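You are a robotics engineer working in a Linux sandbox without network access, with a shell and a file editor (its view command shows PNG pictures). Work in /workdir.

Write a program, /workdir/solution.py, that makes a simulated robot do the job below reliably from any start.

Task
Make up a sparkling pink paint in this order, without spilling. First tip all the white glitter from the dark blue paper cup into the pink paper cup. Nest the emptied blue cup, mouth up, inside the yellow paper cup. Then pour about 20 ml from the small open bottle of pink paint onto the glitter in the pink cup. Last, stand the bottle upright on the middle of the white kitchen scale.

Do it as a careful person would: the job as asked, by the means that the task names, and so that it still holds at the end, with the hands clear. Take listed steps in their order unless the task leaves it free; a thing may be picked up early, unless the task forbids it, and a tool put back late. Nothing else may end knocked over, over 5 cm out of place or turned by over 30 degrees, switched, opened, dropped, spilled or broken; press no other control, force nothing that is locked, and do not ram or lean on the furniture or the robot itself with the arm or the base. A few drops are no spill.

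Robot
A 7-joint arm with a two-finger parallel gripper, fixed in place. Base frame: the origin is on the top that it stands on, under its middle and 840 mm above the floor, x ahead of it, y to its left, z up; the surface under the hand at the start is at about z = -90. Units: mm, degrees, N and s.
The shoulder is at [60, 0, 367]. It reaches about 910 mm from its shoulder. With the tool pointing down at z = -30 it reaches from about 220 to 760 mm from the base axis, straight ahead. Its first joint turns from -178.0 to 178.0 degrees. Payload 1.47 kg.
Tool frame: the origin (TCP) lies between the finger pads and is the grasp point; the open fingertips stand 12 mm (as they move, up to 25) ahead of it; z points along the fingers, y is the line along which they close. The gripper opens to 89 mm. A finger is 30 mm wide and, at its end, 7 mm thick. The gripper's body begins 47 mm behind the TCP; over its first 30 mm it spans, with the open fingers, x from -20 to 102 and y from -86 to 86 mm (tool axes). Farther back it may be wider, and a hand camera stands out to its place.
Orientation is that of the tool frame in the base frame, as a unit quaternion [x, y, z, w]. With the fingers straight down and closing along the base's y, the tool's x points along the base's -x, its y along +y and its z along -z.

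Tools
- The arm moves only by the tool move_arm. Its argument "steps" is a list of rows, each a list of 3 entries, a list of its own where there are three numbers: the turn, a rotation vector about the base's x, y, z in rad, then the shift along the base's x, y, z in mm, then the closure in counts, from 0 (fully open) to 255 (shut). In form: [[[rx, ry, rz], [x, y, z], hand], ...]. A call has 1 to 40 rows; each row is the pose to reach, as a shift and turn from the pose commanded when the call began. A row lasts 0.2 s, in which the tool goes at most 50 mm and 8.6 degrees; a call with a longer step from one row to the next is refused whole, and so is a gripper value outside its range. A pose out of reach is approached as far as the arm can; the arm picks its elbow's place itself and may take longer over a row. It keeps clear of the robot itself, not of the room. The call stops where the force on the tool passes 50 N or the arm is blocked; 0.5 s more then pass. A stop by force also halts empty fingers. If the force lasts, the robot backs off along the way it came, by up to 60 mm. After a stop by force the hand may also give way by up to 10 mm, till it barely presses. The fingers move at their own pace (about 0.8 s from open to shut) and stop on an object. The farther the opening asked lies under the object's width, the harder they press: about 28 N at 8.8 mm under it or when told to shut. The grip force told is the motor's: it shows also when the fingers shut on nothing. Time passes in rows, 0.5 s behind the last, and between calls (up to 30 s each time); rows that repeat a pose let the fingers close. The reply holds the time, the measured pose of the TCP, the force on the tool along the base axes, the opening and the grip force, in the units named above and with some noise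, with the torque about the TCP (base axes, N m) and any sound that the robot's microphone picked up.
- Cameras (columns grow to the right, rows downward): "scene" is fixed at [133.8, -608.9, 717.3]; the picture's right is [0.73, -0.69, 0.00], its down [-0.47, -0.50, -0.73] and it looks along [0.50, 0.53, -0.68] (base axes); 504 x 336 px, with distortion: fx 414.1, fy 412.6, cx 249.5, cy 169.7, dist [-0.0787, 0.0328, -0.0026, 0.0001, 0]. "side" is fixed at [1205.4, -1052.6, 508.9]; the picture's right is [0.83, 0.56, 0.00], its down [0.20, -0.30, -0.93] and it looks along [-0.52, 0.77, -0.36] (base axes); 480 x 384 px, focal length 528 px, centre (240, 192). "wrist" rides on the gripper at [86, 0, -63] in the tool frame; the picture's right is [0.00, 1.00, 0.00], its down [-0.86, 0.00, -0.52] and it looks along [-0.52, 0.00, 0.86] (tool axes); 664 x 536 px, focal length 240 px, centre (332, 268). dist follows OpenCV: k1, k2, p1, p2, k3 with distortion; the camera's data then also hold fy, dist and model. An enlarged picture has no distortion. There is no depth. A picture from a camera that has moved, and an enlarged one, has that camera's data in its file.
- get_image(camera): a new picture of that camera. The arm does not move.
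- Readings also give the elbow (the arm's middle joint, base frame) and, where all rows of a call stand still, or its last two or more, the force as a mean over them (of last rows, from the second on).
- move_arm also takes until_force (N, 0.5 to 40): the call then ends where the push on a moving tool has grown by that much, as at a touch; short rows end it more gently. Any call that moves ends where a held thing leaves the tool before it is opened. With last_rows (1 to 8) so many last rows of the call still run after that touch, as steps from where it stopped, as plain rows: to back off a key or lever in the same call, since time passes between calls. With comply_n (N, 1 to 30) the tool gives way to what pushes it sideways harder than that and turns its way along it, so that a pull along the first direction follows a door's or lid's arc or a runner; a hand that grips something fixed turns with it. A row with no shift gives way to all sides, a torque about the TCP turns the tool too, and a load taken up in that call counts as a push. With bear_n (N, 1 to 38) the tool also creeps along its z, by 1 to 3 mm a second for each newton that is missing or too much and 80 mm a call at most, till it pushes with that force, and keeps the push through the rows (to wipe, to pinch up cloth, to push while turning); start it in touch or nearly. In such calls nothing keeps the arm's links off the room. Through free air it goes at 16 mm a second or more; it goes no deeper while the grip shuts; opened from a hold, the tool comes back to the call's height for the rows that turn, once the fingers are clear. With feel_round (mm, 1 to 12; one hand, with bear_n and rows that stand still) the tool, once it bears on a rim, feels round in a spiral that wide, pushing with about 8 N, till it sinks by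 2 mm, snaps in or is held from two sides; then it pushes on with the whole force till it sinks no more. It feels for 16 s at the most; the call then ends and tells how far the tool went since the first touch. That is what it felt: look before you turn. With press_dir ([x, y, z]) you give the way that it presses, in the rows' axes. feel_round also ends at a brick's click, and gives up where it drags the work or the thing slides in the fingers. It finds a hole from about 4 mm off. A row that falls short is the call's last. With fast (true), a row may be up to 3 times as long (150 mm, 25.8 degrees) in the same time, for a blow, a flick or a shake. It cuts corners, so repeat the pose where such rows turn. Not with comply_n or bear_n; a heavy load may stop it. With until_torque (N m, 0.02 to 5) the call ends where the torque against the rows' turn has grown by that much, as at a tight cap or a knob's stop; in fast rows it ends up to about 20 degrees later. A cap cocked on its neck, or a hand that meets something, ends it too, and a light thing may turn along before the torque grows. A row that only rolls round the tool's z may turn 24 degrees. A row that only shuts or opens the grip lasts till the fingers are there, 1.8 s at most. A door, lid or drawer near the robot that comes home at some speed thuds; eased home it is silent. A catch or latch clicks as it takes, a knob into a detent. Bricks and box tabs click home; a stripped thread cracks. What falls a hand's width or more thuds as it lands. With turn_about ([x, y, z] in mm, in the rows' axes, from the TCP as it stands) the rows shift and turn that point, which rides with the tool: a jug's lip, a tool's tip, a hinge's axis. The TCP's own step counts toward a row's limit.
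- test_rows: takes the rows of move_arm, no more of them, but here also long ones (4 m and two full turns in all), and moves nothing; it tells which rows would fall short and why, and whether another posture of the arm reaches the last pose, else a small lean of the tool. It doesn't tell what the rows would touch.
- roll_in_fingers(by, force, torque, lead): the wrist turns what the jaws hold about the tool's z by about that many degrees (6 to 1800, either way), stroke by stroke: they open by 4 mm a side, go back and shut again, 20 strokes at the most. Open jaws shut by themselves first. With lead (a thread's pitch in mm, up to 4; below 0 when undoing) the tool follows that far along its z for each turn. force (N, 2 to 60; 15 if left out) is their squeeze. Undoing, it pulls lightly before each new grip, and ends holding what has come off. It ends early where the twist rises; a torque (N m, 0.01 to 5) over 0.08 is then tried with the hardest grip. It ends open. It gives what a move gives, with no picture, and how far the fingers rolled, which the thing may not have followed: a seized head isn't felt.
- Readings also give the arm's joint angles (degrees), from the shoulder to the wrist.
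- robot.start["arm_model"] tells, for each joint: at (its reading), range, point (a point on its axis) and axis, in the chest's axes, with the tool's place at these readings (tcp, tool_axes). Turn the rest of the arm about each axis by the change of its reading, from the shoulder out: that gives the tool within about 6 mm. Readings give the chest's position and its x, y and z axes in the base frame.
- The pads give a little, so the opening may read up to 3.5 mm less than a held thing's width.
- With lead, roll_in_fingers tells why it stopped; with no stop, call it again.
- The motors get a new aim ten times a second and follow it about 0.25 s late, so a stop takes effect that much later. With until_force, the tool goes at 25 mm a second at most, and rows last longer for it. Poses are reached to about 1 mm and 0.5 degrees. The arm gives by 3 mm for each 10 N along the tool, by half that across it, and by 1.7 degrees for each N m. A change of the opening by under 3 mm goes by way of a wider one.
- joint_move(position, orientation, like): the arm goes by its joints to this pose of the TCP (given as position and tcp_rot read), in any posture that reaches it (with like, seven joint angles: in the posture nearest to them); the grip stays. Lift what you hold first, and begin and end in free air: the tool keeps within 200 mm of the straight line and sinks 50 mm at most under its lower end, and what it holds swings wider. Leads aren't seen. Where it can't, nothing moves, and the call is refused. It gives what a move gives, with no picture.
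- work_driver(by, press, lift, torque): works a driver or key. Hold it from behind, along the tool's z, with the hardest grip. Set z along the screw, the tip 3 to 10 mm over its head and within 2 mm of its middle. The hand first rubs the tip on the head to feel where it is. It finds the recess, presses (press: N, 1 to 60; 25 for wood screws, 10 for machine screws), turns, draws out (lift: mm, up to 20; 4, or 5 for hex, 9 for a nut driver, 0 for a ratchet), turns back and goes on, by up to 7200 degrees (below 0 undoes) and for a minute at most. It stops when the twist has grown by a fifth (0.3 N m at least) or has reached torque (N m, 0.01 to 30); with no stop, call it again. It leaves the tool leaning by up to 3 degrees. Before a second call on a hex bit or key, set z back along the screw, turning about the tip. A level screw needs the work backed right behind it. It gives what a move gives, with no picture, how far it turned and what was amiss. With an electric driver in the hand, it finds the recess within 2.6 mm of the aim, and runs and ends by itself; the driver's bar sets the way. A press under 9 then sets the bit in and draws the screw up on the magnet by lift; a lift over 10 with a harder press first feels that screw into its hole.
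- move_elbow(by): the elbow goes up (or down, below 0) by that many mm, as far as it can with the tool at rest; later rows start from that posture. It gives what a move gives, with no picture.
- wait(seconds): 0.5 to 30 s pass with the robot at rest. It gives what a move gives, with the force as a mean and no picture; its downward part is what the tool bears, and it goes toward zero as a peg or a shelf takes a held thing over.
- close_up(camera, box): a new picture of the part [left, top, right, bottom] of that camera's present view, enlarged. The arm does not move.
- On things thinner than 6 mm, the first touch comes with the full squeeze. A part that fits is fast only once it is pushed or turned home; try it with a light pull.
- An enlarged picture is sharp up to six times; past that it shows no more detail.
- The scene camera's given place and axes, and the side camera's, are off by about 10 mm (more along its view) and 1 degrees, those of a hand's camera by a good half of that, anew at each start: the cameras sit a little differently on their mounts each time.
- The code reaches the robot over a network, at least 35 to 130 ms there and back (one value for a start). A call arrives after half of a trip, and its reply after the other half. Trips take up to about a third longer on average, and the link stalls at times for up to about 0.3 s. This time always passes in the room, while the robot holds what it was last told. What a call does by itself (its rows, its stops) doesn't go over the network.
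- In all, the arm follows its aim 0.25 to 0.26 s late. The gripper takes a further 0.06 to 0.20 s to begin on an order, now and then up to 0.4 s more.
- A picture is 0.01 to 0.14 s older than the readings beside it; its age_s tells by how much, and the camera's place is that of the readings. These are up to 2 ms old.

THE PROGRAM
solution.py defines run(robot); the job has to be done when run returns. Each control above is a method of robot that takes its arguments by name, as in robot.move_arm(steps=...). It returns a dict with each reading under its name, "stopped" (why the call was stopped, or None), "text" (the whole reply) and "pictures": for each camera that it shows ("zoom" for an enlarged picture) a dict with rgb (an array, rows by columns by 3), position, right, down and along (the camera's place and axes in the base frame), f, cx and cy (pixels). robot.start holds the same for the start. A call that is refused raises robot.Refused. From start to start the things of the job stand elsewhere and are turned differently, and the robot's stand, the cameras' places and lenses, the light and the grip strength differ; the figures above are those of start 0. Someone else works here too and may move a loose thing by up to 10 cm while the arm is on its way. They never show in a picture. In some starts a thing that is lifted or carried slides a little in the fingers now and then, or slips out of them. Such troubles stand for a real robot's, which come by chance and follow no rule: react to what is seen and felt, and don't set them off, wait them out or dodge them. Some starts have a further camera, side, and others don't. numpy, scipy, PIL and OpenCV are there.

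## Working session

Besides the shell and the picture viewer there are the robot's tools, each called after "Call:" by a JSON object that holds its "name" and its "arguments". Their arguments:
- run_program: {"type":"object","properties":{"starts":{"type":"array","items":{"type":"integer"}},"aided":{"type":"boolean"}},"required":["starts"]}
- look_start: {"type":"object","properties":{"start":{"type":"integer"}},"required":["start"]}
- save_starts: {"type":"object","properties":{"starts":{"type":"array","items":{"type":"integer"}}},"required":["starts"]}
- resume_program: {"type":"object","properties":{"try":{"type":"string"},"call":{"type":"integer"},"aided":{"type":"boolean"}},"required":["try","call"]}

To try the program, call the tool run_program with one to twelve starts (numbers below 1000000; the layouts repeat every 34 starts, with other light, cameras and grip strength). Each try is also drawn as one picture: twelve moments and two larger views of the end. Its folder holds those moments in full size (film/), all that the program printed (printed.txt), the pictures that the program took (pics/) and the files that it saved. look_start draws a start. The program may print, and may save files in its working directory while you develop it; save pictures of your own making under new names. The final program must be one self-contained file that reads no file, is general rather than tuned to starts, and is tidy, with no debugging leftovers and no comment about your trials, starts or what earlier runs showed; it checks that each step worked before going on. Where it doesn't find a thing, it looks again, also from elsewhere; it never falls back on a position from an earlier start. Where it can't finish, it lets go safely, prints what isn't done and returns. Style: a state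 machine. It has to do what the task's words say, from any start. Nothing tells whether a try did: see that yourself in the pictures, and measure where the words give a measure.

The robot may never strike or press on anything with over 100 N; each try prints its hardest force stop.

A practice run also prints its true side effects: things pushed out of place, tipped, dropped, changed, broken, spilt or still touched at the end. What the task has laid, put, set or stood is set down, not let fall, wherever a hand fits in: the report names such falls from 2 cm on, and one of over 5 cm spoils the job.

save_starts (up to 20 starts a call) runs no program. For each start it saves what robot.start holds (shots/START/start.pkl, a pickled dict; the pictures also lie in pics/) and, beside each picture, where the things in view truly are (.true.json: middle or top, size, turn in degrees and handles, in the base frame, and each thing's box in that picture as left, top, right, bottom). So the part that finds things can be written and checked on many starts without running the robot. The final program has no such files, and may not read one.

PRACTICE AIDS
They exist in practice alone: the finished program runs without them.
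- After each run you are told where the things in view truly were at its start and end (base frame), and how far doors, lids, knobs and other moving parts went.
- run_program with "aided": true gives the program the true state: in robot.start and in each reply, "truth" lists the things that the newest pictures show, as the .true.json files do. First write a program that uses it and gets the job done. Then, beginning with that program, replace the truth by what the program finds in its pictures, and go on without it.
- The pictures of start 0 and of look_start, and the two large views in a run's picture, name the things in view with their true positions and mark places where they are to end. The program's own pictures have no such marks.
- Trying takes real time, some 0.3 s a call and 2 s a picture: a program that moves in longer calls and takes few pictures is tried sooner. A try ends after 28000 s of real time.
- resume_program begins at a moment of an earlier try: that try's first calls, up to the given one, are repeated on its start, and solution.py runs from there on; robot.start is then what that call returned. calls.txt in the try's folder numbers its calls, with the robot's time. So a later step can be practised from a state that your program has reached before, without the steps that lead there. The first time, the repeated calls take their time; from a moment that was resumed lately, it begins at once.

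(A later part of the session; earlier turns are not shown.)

```bash
cd /workdir && ls && ls runs && wc -l src/* && cat src/00_head.py src/10_vision.py
```

```text
lib
pics
runs
shots
solution.py
src
start0
tools
view
003_start0
004_start6
005_start6
006_start6
007_start6
008_start0
008_start1
008_start10
008_start11
008_start13
008_start2
008_start3
008_start4
008_start5
008_start7
008_start8
008_start9
009_start0
009_start6
010_start0
011_start0
011_start5
011_start6
011_start9
012_start6
012_start9
  154 src/00_head.py
  351 src/10_vision.py
   77 src/15_room.py
  160 src/20_arm.py
  118 src/30_routes.py
  220 src/40_job.py
 1080 total
"""Sparkling pink paint: tip the glitter, nest the cups, pour the paint, stand the bottle on the scale.

The hand camera finds the things and is calibrated on the cups' rims. Each motion is chosen by
simulating the arm along many candidate paths. A state machine runs the steps and checks each one.
Units are mm, degrees, N and s; angles of joints and rotation vectors are in radians.
"""
import itertools
from dataclasses import astuple, dataclass
from enum import Enum, auto

import cv2
import numpy as np
from scipy import ndimage
from scipy.optimize import least_squares
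from scipy.spatial.transform import Rotation

UP = np.array([0.0, 0.0, 1.0])
TABLE_Z = -90.0            # first guess; the camera refines it
SHOULDER = np.array([60.0, 0.0, 367.0])
WORK_RANGE = 950.0         # things farther from the shoulder's axis are not part of the job
SEARCH_RANGE = 550.0       # how far round the camera a picture is searched
MOVE_RANGE = 140.0         # how far from its last place a thing is looked for

CUP_HEIGHT = 71.0
CUP_RADIUS = 32.3
RIM_HEIGHT = 70.5          # centre line of the white rolled rim
RIM_RADIUS = 31.1
FLOOR_HEIGHT = 5.0         # a cup's inner floor
FLOOR_RADIUS = 21.5
WALL_SLOPE = 0.11          # growth of the inner radius with height
NESTED_RISE = 23.5         # how far a nested cup stands above the outer one

BOTTLE_HEIGHT = 88.0
BOTTLE_RADIUS = 17.0
NECK_RADIUS = 10.5
BOTTLE_PROFILE = ([0.0, 65.0, 75.0, 88.0], [17.0, 17.0, 10.5, 10.5])   # heights, radii
BOTTLE_LABEL = ((5.0, 17.0), (28.0, 53.0))                             # heights of its white bands

SCALE_SIZE = (170.0, 220.0)
SCALE_HEIGHT = 18.0
PAN_OFFSET = 18.0          # from the scale's middle to its pan's, away from the display

WALL_GAP = 28.0            # free room beyond the table's edge on the wall's side
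STAND_GAP = 45.0           # free room between the table and the robot's stand
STAND_TOP = 35.0           # the stand with what lies on it
ROBOT_BASE = ((200.0, 100.0), (70.0, 450.0))   # radius and height of the base plate and the column

MAX_ROWS = 40
OPEN = 0
CAMERA = np.array([86.0, 0.0, -63.0])          # in the tool frame
SIGHT_LINES = (([-0.25, 0.0, 0.97], 0.0), ([-0.3, 0.5, 0.95], 0.7), ([-0.3, -0.5, 0.95], 0.7))   # with dislikes
APPROACH = 70.0            # the last look at a thing is from this far back
LIFT = 120.0               # a vessel is carried this high
LOOK_DISTANCE = 200.0
NEST_RELEASE = 34.0        # the held cup is let go this far above the outer one, just before the fingers touch
PITCHES = (30.0, 36.0, 42.0, 48.0, 55.0)
OVERVIEWS = ((0, 0, 70, 480, 300), (-12, 20, 55, 470, 200), (5, -30, 70, 470, 200),   # swing, turn, pitch, reach, z
             (0, 0, 85, 560, 380), (-25, 0, 60, 450, 300), (8, 15, 60, 450, 300), (0, 0, 45, 560, 150))

CUPS = ("blue", "pink", "yellow")
THINGS = CUPS + ("bottle", "scale")


# ----------------------------------------------------------------------------- geometry

def unit(v):
    v = np.asarray(v, float)
    return v / np.linalg.norm(v, axis=-1, keepdims=True)


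def rotation(vector):
    return Rotation.from_rotvec(vector).as_matrix()


def rotation_vector(matrix):
    return Rotation.from_matrix(matrix).as_rotvec()


def level(azimuth):
    """The horizontal unit vector(s) of an azimuth."""
    a = np.radians(azimuth)
    return np.stack([np.cos(a), np.sin(a), np.zeros_like(a)], -1)


def azimuth_of(v):
    return np.degrees(np.arctan2(v[..., 1], v[..., 0]))


def bearing(xy):
    """The azimuth of a place as seen from the shoulder."""
    return float(azimuth_of(np.asarray(xy)[:2] - SHOULDER[:2]))


def at_height(xy, z):
    xy = np.asarray(xy, float)[..., :2]
    return np.concatenate([xy, np.full(xy.shape[:-1] + (1,), float(z))], -1)


def angle_between(a, b):
    return float(np.degrees(np.arccos(np.clip(unit(a) @ unit(b), -1, 1))))


def tool_axes(heading, pitch):
    """The tool's axes with the fingers pointing `pitch` under the horizontal, the camera on top."""
    ahead, p = level(heading), np.radians(pitch)
    z = ahead * np.cos(p) - UP * np.sin(p)
    x = ahead * np.sin(p) + UP * np.cos(p)
    return np.column_stack([x, np.cross(z, x), z])


def pose(position, axes=np.eye(3)):
    """The 4x4 matrices of positions and axes."""
    position, axes = np.asarray(position, float), np.asarray(axes, float)
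    matrix = np.zeros(np.broadcast_shapes(position.shape[:-1], axes.shape[:-2]) + (4, 4))
    matrix[..., :3, :3], matrix[..., :3, 3], matrix[..., 3, 3] = axes, position, 1.0
    return matrix


def placed(frame, points):
    """Points given in a frame (or in each of many), in the axes that the frame is given in."""
    return np.asarray(points, float) @ np.swapaxes(frame[..., :3, :3], -1, -2) + frame[..., None, :3, 3]


def shifted(frame, by):
    return pose(frame[..., :3, 3] + by, frame[..., :3, :3])


def yawed(degrees):
    return rotation(np.radians(degrees)[..., None] * UP)


def standing(foot, heading):
    """The pose of an upright vessel: its origin is the middle of its foot, and z is its axis."""
    return pose(foot, yawed(np.float64(heading)))


def between(start, end, step, turn):
    """Poses after `start` up to `end`, at most `step` and `turn` apart, on an arc round the shoulder."""
    a, b = start[..., :3, 3] - SHOULDER, end[..., :3, 3] - SHOULDER
    swing = (azimuth_of(b) - azimuth_of(a) + 180.0) % 360.0 - 180.0
    b = np.einsum("...ij,...j->...i", yawed(-swing), b)
    twist = rotation_vector(end[..., :3, :3] @ np.swapaxes(start[..., :3, :3], -1, -2))
    outer = np.maximum(np.linalg.norm(a[..., :2], axis=-1), np.linalg.norm(b[..., :2], axis=-1))
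    length = np.hypot(np.linalg.norm(b - a, axis=-1), np.radians(swing) * outer)
    count = int(np.ceil(max(length.max() / step, np.degrees(np.linalg.norm(twist, axis=-1)).max() / turn, 1)))
    return [pose(SHOULDER + np.einsum("...ij,...j->...i", yawed(swing * t), a + (b - a) * t),
                 rotation(twist * t) @ start[..., :3, :3]) for t in np.arange(1, count + 1) / count]


def along_route(start, route, step, turn):
    """The poses from `start` through a list of waypoints."""
    return [point for a, b in zip([start, *route], route) for point in between(a, b, step, turn)]


# ----------------------------------------------------------------------------- pictures

class View:
    """A picture with its camera. `mount` corrects the told place and turn, in the camera's axes."""

    def __init__(self, picture, mount=np.zeros(6)):
        self.rgb = np.asarray(picture["rgb"], np.float32)
        self.told_place = np.array(picture["position"], float)
        u, _, vt = np.linalg.svd(np.column_stack([picture[k] for k in ("right", "down", "along")]))
        self.told_axes = u @ vt
        self.focal = np.array([picture["f"], picture.get("fy", picture["f"])], float)
        self.centre = np.array([picture["cx"], picture["cy"]], float) - 0.5
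        self.dist = picture.get("dist")
        self.set_mount(mount)
        red, green, blue = np.moveaxis(self.rgb, -1, 0)
        total = red + green + blue + 20.0
        self.whiteness = np.log(self.rgb.min(-1) + 25.0)
        self.warmth = (red - blue) / total
        self.pinkness = (red + blue - 2 * green) / total

    def set_mount(self, mount):
        self.place = self.told_place + self.told_axes @ mount[:3]
        self.axes = self.told_axes @ rotation(mount[3:6])

    def project(self, points):
        """Pixels of points; far outside the picture for those that the camera cannot see."""
        local = (np.asarray(points, float) - self.place) @ self.axes
        xy = local[..., :2] / np.maximum(local[..., 2:], 1e-3)
        if self.dist is not None:
            k1, k2, p1, p2, k3 = self.dist[:5]
            x, y = np.moveaxis(np.clip(xy, -1.3, 1.3), -1, 0)
            r2 = x * x + y * y
            gain = 1 + r2 * (k1 + r2 * (k2 + r2 * k3))
            xy = np.stack([x * gain + 2 * p1 * x * y + p2 * (r2 + 2 * x * x),
                           y * gain + 2 * p2 * x * y + p1 * (r2 + 2 * y * y)], -1)
        return np.clip(xy * self.focal + self.centre, -1e4, 1e4)

    def cast(self, pixels, z):
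        """Where the rays through undistorted pixels meet the height z."""
        xy = (pixels - self.centre) / self.focal
        rays = np.concatenate([xy, np.ones_like(xy[..., :1])], -1) @ self.axes.T
        return self.place + rays * ((z - self.place[2]) / rays[..., 2:])

    def sample(self, channel, points):
        """A channel's values at points; NaN outside the picture."""
        pixels = self.project(points)
        return ndimage.map_coordinates(channel, [pixels[..., 1], pixels[..., 0]], order=1, cval=np.nan)

    def colour(self, points):
        return np.stack([self.sample(self.rgb[..., k], points) for k in range(3)], -1)

    def pixel_size(self, point):
        """The mm that a pixel covers at a point."""
        return max(float((point - self.place) @ self.axes[:, 2]), 1.0) / self.focal[0]


def grid(centre, half, step, z):
    """A square of points at height z, indexed [x, y]."""
    offsets = np.arange(-round(half / step), round(half / step) + 1) * step
    return at_height(np.stack(np.meshgrid(offsets, offsets, indexing="ij"), -1) + np.asarray(centre)[:2], z)


def in_work_range(points):
    return np.linalg.norm(points[..., :2] - SHOULDER[:2], axis=-1) < WORK_RANGE


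def peaks(score, threshold, spacing, limit=12):
    """Indices of the highest local maxima."""
    found = np.argwhere((score == ndimage.maximum_filter(score, spacing)) & (score > threshold))
    return sorted(map(tuple, found), key=lambda index: -score[index])[:limit]


def best_along(response, offsets):
    """For each row of responses: the offset of its maximum, interpolated, and its strength."""
    response = np.nan_to_num(response, nan=-9.0)
    k = response[:, 1:-1].argmax(1) + 1
    before, top, after = (response[np.arange(len(k)), k + d] for d in (-1, 0, 1))
    shift = np.clip((after - before) / np.maximum(2 * (2 * top - before - after), 1e-9), -1, 1)
    strength = np.where((top >= before) & (top >= after) & (np.minimum(before, after) > -9), top, 0.0)
    return offsets[k] + shift * (offsets[1] - offsets[0]), strength


def trace_line(view, points, normals, reach, width):
    """Offsets along the normals to a thin white line near each point, and its contrast there."""
    step = width / 8
    offsets = np.arange(-round(reach / step) - 8, round(reach / step) + 9) * step
    values = view.sample(view.whiteness, points[:, None] + offsets[:, None] * normals[:, None])
    values = ndimage.gaussian_filter1d(values, 2.0, axis=1, truncate=2.0)
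    before, middle, after = values[:, :-16], values[:, 8:-8], values[:, 16:]
    offset, _ = best_along(middle - (before + after) / 2, offsets[8:-8])
    k = np.abs(offsets[8:-8] - offset[:, None]).argmin(1)
    return offset, np.nan_to_num((middle - np.maximum(before, after))[np.arange(len(k)), k])


def trace_edge(view, channel, points, normals, reach, width):
    """Offsets along the normals to where a channel falls most steeply, and by how much it falls."""
    step = width / 4
    offsets = np.arange(-round(reach / step) - 4, round(reach / step) + 5) * step
    values = view.sample(channel, points[:, None] + offsets[:, None] * normals[:, None])
    values = ndimage.gaussian_filter1d(values, 2.0, axis=1, truncate=2.0)
    offset, strength = best_along(values[:, 2:-6] - values[:, 6:-2], offsets[4:-4])
    return offset, 2 * strength


# ----------------------------------------------------------------------------- finding the cups

@dataclass
class Rim:
    """A cup's rim in one view."""
    view: View
    centre: np.ndarray
    radius: float
    pixels: np.ndarray
    pixel_size: float
    share: float


def rim_misfit(points, centre, radius, oval):
    """How far points lie outside a slightly oval rim."""
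    offset = points[:, :2] - centre
    angle = 2 * np.arctan2(offset[:, 1], offset[:, 0])
    return np.linalg.norm(offset, axis=1) - radius - oval[0] * np.cos(angle) - oval[1] * np.sin(angle)


def fit_rim(view, guess, z):
    """The white rim near a guess, at height z, or None."""
    outward = level(np.arange(0.0, 360.0, 5.0))
    fit = np.array([guess[0], guess[1], RIM_RADIUS, 0.0, 0.0])
    size = view.pixel_size(at_height(guess, z))
    for reach in (5.0, 3.0):
        points = at_height(fit, z) + fit[2] * outward
        offset, contrast = trace_line(view, points, outward, reach, max(2.4, 2.0 * size))
        points = (points + offset[:, None] * outward)[contrast > 0.05]
        if len(points) < 25:
            return None
        fit = least_squares(lambda v: np.r_[rim_misfit(points, v[:2], v[2], v[3:]), 0.1 * v[3:]], fit,
                            loss="soft_l1", f_scale=0.3).x
    points = points[np.abs(rim_misfit(points, fit[:2], fit[2], fit[3:])) < max(0.6, 0.4 * size)]
    if len(points) < 36 or abs(fit[2] - RIM_RADIUS) > 3.5:
        return None
    return Rim(view, fit[:2], fit[2], view.project(points), size, len(points) / len(outward))


def cup_colour(rim, z):
    """The name of a cup, by the inner wall that faces the camera."""
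    away = azimuth_of(at_height(rim.centre, z) - rim.view.place)
    outward = level(away + np.arange(-70.0, 71.0, 10.0))
    wall = np.concatenate([at_height(rim.centre, z - depth) + (RIM_RADIUS - 1.6 - WALL_SLOPE * depth) * outward
                           for depth in (12.0, 18.0, 24.0, 30.0)])
    colours = rim.view.colour(wall)
    colours = colours[np.isfinite(colours).all(1)]
    if len(colours) < 10:
        return None
    red, green, blue = np.median(colours, 0) + 1.0
    if red < 0.92 * green and blue > 0.75 * green:
        return "blue"
    if red > 1.2 * green and blue > 0.82 * green:
        return "pink"
    if 0.98 * green < red < 1.42 * green and blue < 0.66 * green:
        return "yellow"
    return None


def find_cups(view, centre, half, z):
    """The cups whose rims lie at height z in a square round `centre`: {name: Rim}."""
    step, pad = 1.5, 26
    points = grid(centre, half + pad * step, step, z)
    image = ndimage.gaussian_filter(view.sample(view.whiteness, points), 0.6, truncate=2.0).astype(np.float32)
    count = len(image) - 2 * pad
    score = np.zeros((count, count), np.float32)
    for direction in level(np.arange(0.0, 360.0, 10.0))[:, :2]:
        corners = [np.round(direction * (RIM_RADIUS + d) / step).astype(int) + pad for d in (-4.5, 0.0, 4.5)]
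        inside, line, outside = (image[i:i + count, j:j + count] for i, j in corners)
        score += np.clip(np.nan_to_num(line - np.maximum(inside, outside)), -0.05, 0.15) / (36 * 0.15)
    points = points[pad:-pad, pad:-pad]
    cups = {}
    for index in peaks(score * in_work_range(points), 0.25, 21):
        rim = fit_rim(view, points[index], z)
        name = rim and cup_colour(rim, z)
        if name and (name not in cups or rim.share > cups[name].share):
            cups[name] = rim
    return cups


def calibrate(rims, table_z):
    """The hand camera's mount and the table's height that make the rims agree between views.

    `rims` is a list of (name, Rim). A cup whose views disagree has been moved meanwhile: each of
    its views then gets a place of its own.
    """
    prior = np.array([7.0, 7.0, 14.0, 0.015, 0.015, 0.015, 1.0])
    keys = [name for name, _ in rims]
    while True:
        names = sorted(set(keys))

        def misfits(v):
            for key, (_, rim) in zip(keys, rims):
                rim.view.set_mount(v)
                cup = v[7:].reshape(-1, 4)[names.index(key)]
                points = rim.view.cast(rim.pixels, table_z + v[6] + RIM_HEIGHT)
                yield rim_misfit(points, cup[:2], RIM_RADIUS, cup[2:]) / rim.pixel_size

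        start = np.concatenate([np.zeros(7)] + [[*rims[keys.index(name)][1].centre, 0, 0] for name in names])
        fit = least_squares(lambda v: np.concatenate([*misfits(v), v[:7] / prior]), start, loss="soft_l1",
                            f_scale=0.7, x_scale=np.r_[prior, [5.0] * (4 * len(names))]).x
        errors = [np.sqrt(np.mean(m ** 2)) for m in misfits(fit)]
        shared = [k for k, key in enumerate(keys) if keys.count(key) > 1 and errors[k] > 1.0]
        if not shared:
            return fit[:6], table_z + fit[6]
        moved = keys[max(shared, key=lambda k: errors[k])]
        keys = [f"{key}{k}" if key == moved else key for k, key in enumerate(keys)]


# ----------------------------------------------------------------------------- finding the rest

def draw_bottle(view, foot, points):
    """The standing bottle's pink parts as the camera sees them, drawn on a level grid."""
    image = np.zeros(points.shape[:2], np.float32)
    step = points[1, 0, 0] - points[0, 0, 0]
    for height in np.arange(0.0, BOTTLE_HEIGHT + 1, 2.0):
        gain = (view.place[2] - points[0, 0, 2]) / (view.place[2] - foot[2] - height)
        centre = view.place[:2] + (foot[:2] - view.place[:2]) * gain
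        radius = np.interp(height, *BOTTLE_PROFILE) * gain
        cover = np.clip((radius - np.linalg.norm(points[..., :2] - centre, axis=-1)) / step + 0.5, 0, 1)
        pink = 0.15 if any(low < height <= high for low, high in BOTTLE_LABEL) else 1.0
        image += cover * (pink - image)
    return image


def fit_bottle(view, guess, foot_z):
    """The place of a standing bottle near a guess, and how well it matches."""
    place, match = np.array(guess[:2], float), 0.0
    for step, slack in ((1.5, 10), (0.7, 5)):
        points = grid(place, 42.0 + slack * step, step, foot_z + 70.0)
        image = np.clip(np.nan_to_num(view.sample(view.pinkness, points)), 0.02, 0.32).astype(np.float32)
        model = draw_bottle(view, at_height(place, foot_z), points[slack:-slack, slack:-slack])
        score = cv2.matchTemplate(image, model, cv2.TM_CCOEFF_NORMED)
        i, j = np.unravel_index(score.argmax(), score.shape)
        place += best_along(np.stack([score[:, j], score[i]]), np.arange(-slack, slack + 1) * step)[0]
        match = float(score.max())
    return place, match


def find_bottle(view, centre, half, foot_z):
    """The place of the upright bottle in a square round `centre`, or None."""
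    points = grid(centre, half, 2.0, foot_z + 70.0)
    pink = ndimage.gaussian_filter(np.nan_to_num(view.sample(view.pinkness, points)), 4.0)
    fits = [fit_bottle(view, points[index], foot_z) for index in peaks(pink * in_work_range(points), 0.2, 15, 4)]
    place, match = max(fits, key=lambda fit: fit[1], default=(None, 0.0))
    return place if match > 0.8 else None


def scale_outline(pose, z):
    """Points on the straight parts of the scale's edge, and their outward normals."""
    points, normals = [], []
    for side in range(4):
        normal, along = level(pose[2] + 90.0 * side), level(pose[2] + 90.0 * (side + 1))
        depth, width = SCALE_SIZE[side % 2] / 2, SCALE_SIZE[1 - side % 2] / 2 - 20
        points.append(at_height(pose, z) + depth * normal + np.linspace(-width, width, 16)[:, None] * along)
        normals.append(np.tile(normal, (16, 1)))
    return np.concatenate(points), np.concatenate(normals)


def fit_scale(view, pose, z):
    """The scale's (x, y, turn) near a guess, its display toward its own -y; or None."""
    pose = np.array(pose, float)
    for reach in (14.0, 5.0):
        points, normals = scale_outline(pose, z)
        width = max(2.5, 2.0 * view.pixel_size(at_height(pose, z)))
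        offset, fall = trace_edge(view, view.whiteness, points, normals, reach, width)
        seen, found = fall > 0.2, points + offset[:, None] * normals

        def misfit(v):
            model, outward = scale_outline(v, z)
            return np.sum((found - model) * outward, 1)

        if seen.sum() < 28:
            return None
        pose = least_squares(lambda v: misfit(v)[seen], pose, loss="cauchy", f_scale=2.0).x
    sides = (seen & (np.abs(misfit(pose)) < 4.0)).reshape(4, 16).sum(1)
    if np.sort(sides)[1] < 5 or sides.sum() < 32:
        return None
    patch = np.stack(np.meshgrid(np.arange(-22.0, 23.0, 3.0), np.arange(77.0, 96.0, 2.0)), -1).reshape(-1, 2)
    green = []
    for end in (-1, 1):
        points = at_height(pose, z) + patch @ np.array([level(pose[2]), end * level(pose[2] + 90.0)])
        green.append(np.median(np.nan_to_num(-view.sample(view.pinkness, points))))
    if abs(green[0] - green[1]) < 0.02:
        return None
    return pose + [0.0, 0.0, 180.0 * (green[1] > green[0])]


def find_scale(view, centre, half, z):
    """The scale's (x, y, turn) in a square round `centre`, or None."""
    step = 5.0
    points = grid(centre, half + 140.0, step, z)
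    white = (view.sample(view.warmth, points) < 0.1) & (view.sample(view.whiteness, points) > np.log(85.0))
    image = np.where(np.isnan(view.sample(view.warmth, points)), 0.35, white).astype(np.float32)
    offsets = grid([0.0, 0.0], 160.0, step, 0.0)
    turns, scores = np.arange(0.0, 180.0, 7.5), []
    for turn in turns:
        beyond = np.maximum(np.abs(offsets @ level(turn)) - SCALE_SIZE[0] / 2,
                            np.abs(offsets @ level(turn + 90.0)) - SCALE_SIZE[1] / 2)
        inside, around = beyond < 0, (beyond >= 0) & (beyond < 20)
        scores.append(cv2.filter2D(image, -1, (inside / inside.sum() - around / around.sum()).astype(np.float32)))
    score = np.max(scores, 0) * in_work_range(points)
    for index in peaks(score, 0.45, 15, 4):
        pose = fit_scale(view, [*points[index][:2], turns[np.argmax(scores, 0)[index]]], z)
        if pose is not None:
            return pose
    return None


@dataclass
class Table:
    """The table's axes and edges: the robot stands before `near`, and a wall runs along `left`."""
    heading: float
    near: float
    left: float
    right: float


def find_table(view, things, z):
    """The edges of the wooden table on which the things stand, or None."""
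    centre = np.mean(things, 0)
    points = grid(centre, 750.0, 4.0, z)
    warmth = view.sample(view.warmth, points)
    wood = np.nanmedian(np.sort(np.nan_to_num(warmth[125:250, 125:250]), axis=None)[-4000:])
    mask = ndimage.gaussian_filter(np.clip((warmth / wood - 0.55) / 0.3, 0, 1), 1.0, truncate=2.0)
    slope = np.nan_to_num(np.stack(np.gradient(mask), -1))
    strong = np.linalg.norm(slope, axis=-1) > 0.04
    places, outward = points[strong][:, :2], -slope[strong]
    bins = np.arange(100.0, 800.0, 4.0)

    def edge(heading, sign):
        """The strongest straight edge toward `heading`: beyond the things (1) or before them (-1)."""
        normal = level(heading)[:2]
        facing = sign * outward @ normal
        votes = np.histogram(places @ normal, bins, weights=facing * (np.abs(unit(outward) @ normal) > 0.9))[0]
        votes = ndimage.gaussian_filter1d(votes, 1.0) * (sign * bins[1:] > np.max(sign * things[:, :2] @ normal))
        return votes.max(), bins[votes.argmax()] + 2.0

    edges = {heading: (edge(heading, -1), edge(heading + 90.0, 1), edge(heading - 90.0, 1))
             for heading in bearing(centre) + np.arange(-60.0, 75.0, 1.0)}
    heading = max(edges, key=lambda h: sum(votes for votes, _ in edges[h]))
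    near, left, right = edges[heading]
    if min(near[0], left[0], right[0]) < 4.0:
        return None
    return Table(heading, near[1], left[1], -right[1])
```

```bash
cd /workdir && cat src/15_room.py src/20_arm.py
```

```text
# ----------------------------------------------------------------------------- what is known of the room

@dataclass
class Thing:
    """A thing on the table, as an upright cylinder."""
    foot: np.ndarray
    radius: float
    height: float

    @property
    def top(self):
        return self.foot + self.height * UP


class Room:
    """The table and the standing things, as the hand camera last saw them."""

    def __init__(self, robot):
        self.robot, self.mount = robot, np.zeros(6)
        self.table_z, self.table, self.things = TABLE_Z, None, {}

    def view(self):
        return View(self.robot.get_image(camera="wrist")["pictures"]["wrist"], self.mount)

    def enlarged(self, view, centre, half):
        """An enlarged view of what lies within `half` of a point."""
        size = np.array(view.rgb.shape[1::-1])
        span = np.minimum(size * half / view.pixel_size(centre) / size[1], size / 2)
        middle = np.clip(view.project(centre), span, size - span)
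        box = [int(round(edge)) for edge in (*(middle - span), *(middle + span))]
        return View(self.robot.close_up(camera="wrist", box=box)["pictures"]["zoom"], self.mount)

    def find(self, view, name, centre, half, foot_z):
        """A thing in a square round `centre`, or None. The scale's foot is under its pan's middle."""
        if name in CUPS:
            rim = find_cups(view, centre, half, foot_z + RIM_HEIGHT).get(name)
            return rim and Thing(at_height(rim.centre, foot_z), CUP_RADIUS, CUP_HEIGHT)
        if name == "bottle":
            place = find_bottle(view, centre, half, foot_z)
            return None if place is None else Thing(at_height(place, foot_z), BOTTLE_RADIUS, BOTTLE_HEIGHT)
        scale = find_scale(view, centre, half, foot_z + SCALE_HEIGHT)
        return None if scale is None else Thing(at_height(scale, foot_z) + PAN_OFFSET * level(scale[2] + 90.0),
                                                SCALE_SIZE[1] / 2 + PAN_OFFSET, SCALE_HEIGHT)

    def discover(self, view):
        """Searches the whole view for the things that are not known yet, and for the table."""
        for name in THINGS:
            thing = self.things.get(name) or self.find(view, name, view.place, SEARCH_RANGE, self.table_z)
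            if thing:
                self.things[name] = thing

    def update(self, view, names=THINGS):
        """Looks for known things near their last places; returns the names of those seen."""
        found = {name: self.find(view, name, thing.foot, MOVE_RANGE, thing.foot[2])
                 for name, thing in self.things.items() if name in names}
        found = {name: thing for name, thing in found.items() if thing}
        self.things.update(found)
        return set(found)

    def measure_table(self, views):
        feet = np.array([thing.foot for thing in self.things.values()])
        tables = [astuple(table) for table in (find_table(view, feet, self.table_z) for view in views) if table]
        self.table = Table(*np.median(tables, 0)) if tables else None

    def calibrate(self, views):
        """Corrects the camera's mount and the table's height from the cups' rims in several views."""
        centre = np.mean([thing.foot for thing in self.things.values()], 0)
        rims = [item for view in views
                for item in find_cups(view, centre, SEARCH_RANGE, self.table_z + RIM_HEIGHT).items()]
        self.mount, self.table_z = calibrate(rims, self.table_z)
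        for thing in self.things.values():
            thing.foot[2] = self.table_z
        for view in views:
            view.set_mount(self.mount)



# ----------------------------------------------------------------------------- the arm

class Trouble(Exception):
    """A step cannot go on as planned."""


class Arm:
    """The robot's arm and hand. `aim` is the pose last commanded, `pose` the one last measured."""

    def __init__(self, robot):
        self.robot, self.closure = robot, OPEN
        self.note(robot.start)
        self.aim = self.pose

    def note(self, reading):
        self.pose = pose(reading["position"], Rotation.from_quat(reading["tcp_rot"]).as_matrix())
        self.joints = np.radians(reading["joint angles"])
        self.width = reading["grip_width"]

    def run(self, poses, closures=None, **options):
        """Goes through the poses, a row each. Tells whether it ended at a touch that was asked for."""
        closures = [self.closure] * len(poses) if closures is None else closures
        for first in range(0, len(poses), MAX_ROWS):
            part = list(zip(poses, closures))[first:first + MAX_ROWS]
            rows = [[rotation_vector(to[:3, :3] @ self.aim[:3, :3].T).tolist(),
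                     (to[:3, 3] - self.aim[:3, 3]).tolist(), int(closure)] for to, closure in part]
            reply = self.robot.move_arm(steps=rows, **options)
            self.note(reply)
            self.aim, self.closure = part[-1]
            if reply["stopped"]:
                self.aim = self.pose
                if "as was asked" in reply["stopped"]:
                    return True
                raise Trouble(reply["stopped"])
        return False

    def move(self, route, step=45.0, turn=8.0, **options):
        return self.run(along_route(self.aim, route, step, turn), **options)

    def set_fingers(self, *closures):
        self.run([self.aim] * len(closures), closures)

    def wait(self, seconds):
        self.note(self.robot.wait(seconds=seconds))

    def straighten(self, to):
        """Goes to a pose by the joints, ending with the elbow up and the wrist untwisted."""
        like = [bearing(to[:3, 3]), 0.0, 0.0, 100.0, 0.0, 50.0, 0.0]
        reply = self.robot.joint_move(position=to[:3, 3].tolist(), like=like,
                                      orientation=Rotation.from_matrix(to[:3, :3]).as_quat().tolist())
        self.note(reply)
        self.aim = self.pose if reply["stopped"] else to
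        if reply["stopped"]:
            raise Trouble(reply["stopped"])


class Kinematics:
    """The arm's model, worked for many postures at once."""

    def __init__(self, start):
        model = start["arm_model"]
        chest = pose(start["chest position"], np.transpose(start["chest axes"]))
        self.rest, self.limits = np.radians(model["at"]), np.radians(model["range"])
        self.tool = chest @ pose(model["tcp"], np.transpose(model["tool_axes"]))
        self.lines = np.zeros((7, 4, 2))       # a point on each joint's axis, and its direction
        self.lines[:, :3, 0], self.lines[:, 3, 0] = placed(chest, model["point"]), 1.0
        self.lines[:, :3, 1] = unit(model["axis"]) @ chest[:3, :3].T
        self.twists = np.zeros((7, 4, 4))
        for twist, (point, axis) in zip(self.twists, np.swapaxes(self.lines[:, :3], 1, 2)):
            twist[:3, :3], twist[:3, 3] = np.cross(np.eye(3), axis), np.cross(point, axis)

    def forward(self, joints):
        """The tool's poses, and the points and axes of the joints."""
        angles = (joints - self.rest).T[..., None, None]
        twists = self.twists[:, None]
        turns = np.eye(4) + np.sin(angles) * twists + (1 - np.cos(angles)) * (twists @ twists)
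        frames = np.stack(list(itertools.accumulate(turns, np.matmul)), 1)
        lines = frames[:, :, :3] @ self.lines
        return frames[:, -1] @ self.tool, lines[..., 0], lines[..., 1]

    def follow(self, joints, path):
        """For each pose of a path: the joints that reach it by the least turning, their lines, the miss."""
        lever, steps = 300.0, []
        for target in path:
            for final in (False, False, False, True):
                tool, points, axes = self.forward(joints)
                miss = np.concatenate([target[:, :3, 3] - tool[:, :3, 3], lever * rotation_vector(
                    target[:, :3, :3] @ np.swapaxes(tool[:, :3, :3], 1, 2))], 1)
                if final:
                    steps.append((joints, points, axes, np.linalg.norm(miss, axis=1)))
                    break
                effect = np.concatenate([np.cross(axes, tool[:, None, :3, 3] - points), lever * axes], 2)
                push = np.linalg.solve(np.swapaxes(effect, 1, 2) @ effect + 25.0 * np.eye(6), miss[..., None])
                joints = joints + np.clip((effect @ push)[..., 0], -0.3, 0.3)
        return map(np.array, zip(*steps))


# ----------------------------------------------------------------------------- choosing motions

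def hand_spheres(width):
    """Spheres (x, y, z, radius) in the tool frame that cover the hand at an opening."""
    tip, pad = np.interp(width, [30.0, 51.0, 89.0], [25.0, 22.5, 12.0]), width / 2
    side = [(11, pad + 3.5, tip - 4, 5.5), (-11, pad + 3.5, tip - 4, 5.5), (11, pad + 3.5, tip - 28, 5.5),
            (-11, pad + 3.5, tip - 28, 5.5), (0, pad + 8, tip - 24, 11), (0, pad + 13, tip - 45, 16),
            (0, 43 + 0.27 * width, -65, 20), (0, 20, -100, 42)]
    middle = [(92, 0, -73, 26), (60, 0, -110, 25), (0, 0, -150, 48), (0, 0, -200, 46), (0, 0, -250, 46)]
    return np.array(side + [(x, -y, z, r) for x, y, z, r in side] + middle)


def distance_outside(*gaps):
    """The distance from the corner between faces, given the gaps to each face."""
    gaps = np.stack(np.broadcast_arrays(*gaps))
    return np.linalg.norm(np.maximum(gaps, 0), axis=0) + np.minimum(gaps.max(0), 0)


class Planner:
    """Rates routes by how well the arm can follow them and how clear it stays of the room."""

    def __init__(self, arm, room):
        self.arm, self.room, self.kinematics = arm, room, Kinematics(arm.robot.start)

    def clearance(self, points, spared):
        """The distance from points to the nearest obstacle."""
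        room, heights = self.room, points[..., 2]
        distance = heights - room.table_z
        if room.table:
            ahead, left = points @ level(room.table.heading), points @ level(room.table.heading + 90.0)
            distance = np.minimum(distance, room.table.left + WALL_GAP - left)
            distance = np.minimum(distance, distance_outside(ahead - room.table.near + STAND_GAP, heights - STAND_TOP))
        obstacles = [thing for name, thing in room.things.items() if name not in spared]
        for thing in obstacles + [Thing(at_height(SHOULDER, 0.0), *size) for size in ROBOT_BASE]:
            radial = np.linalg.norm(points[..., :2] - thing.foot[:2], axis=-1)
            distance = np.minimum(distance, distance_outside(radial - thing.radius, heights - thing.top[2]))
        return distance

    def simulate(self, routes, width, load, spared):
        """For each route: the spheres' least clearances and radii, and the joints and misses on the way."""
        routes = np.swapaxes(np.array(routes), 0, 1)
        path = np.array(along_route(np.broadcast_to(self.arm.aim, routes[0].shape), routes, 50.0, 13.0))
        joints, links, axes, miss = self.kinematics.follow(np.tile(self.arm.joints, (path.shape[1], 1)), path)
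        spheres = np.array([*hand_spheres(width), *[(*point, 0.0) for point in load]])
        elbow, wrist, forearm, across = links[:, :, 3], links[:, :, 5], axes[:, :, 4], axes[:, :, 5]
        arm = [wrist + 25 * across, wrist - 55 * across, wrist - 55 * across - 90 * forearm, wrist - 200 * forearm, elbow]
        points = np.concatenate([placed(path, spheres[:, :3]), np.stack(arm, 2)], 2)
        radii = np.r_[spheres[:, 3], 46.0, 46.0, 50.0, 55.0, 100.0]
        return (self.clearance(points, spared) - radii).min(0), radii, np.degrees(joints), miss

    def costs(self, options, width, load=(), spared=()):
        """The cost of each option (dislike, route, ...); infinite where it is out of reach or hits."""
        clearance, radii, joints, miss = self.simulate([option[1] for option in options], width, load, spared)
        tightness = np.maximum(1 - clearance / np.where(radii > 12.0, 30.0, 14.0), 0).max(1)
        low, high = np.degrees(self.kinematics.limits.T)
        slack = np.minimum(joints - low, high - joints).min((0, 2))
        speed = np.abs(np.diff(joints, axis=0, prepend=joints[:1])).max((0, 2))
        cost = 10.0 * tightness ** 2 + 5.0 * np.maximum(1 - slack / 15.0, 0) ** 2 + np.maximum(speed / 20.0 - 1, 0)
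        possible = (clearance.min(1) > 2.0) & (slack > 2.0) & (miss.max(0) < 2.0)
        return np.where(possible, cost + [option[0] for option in options], np.inf)
```

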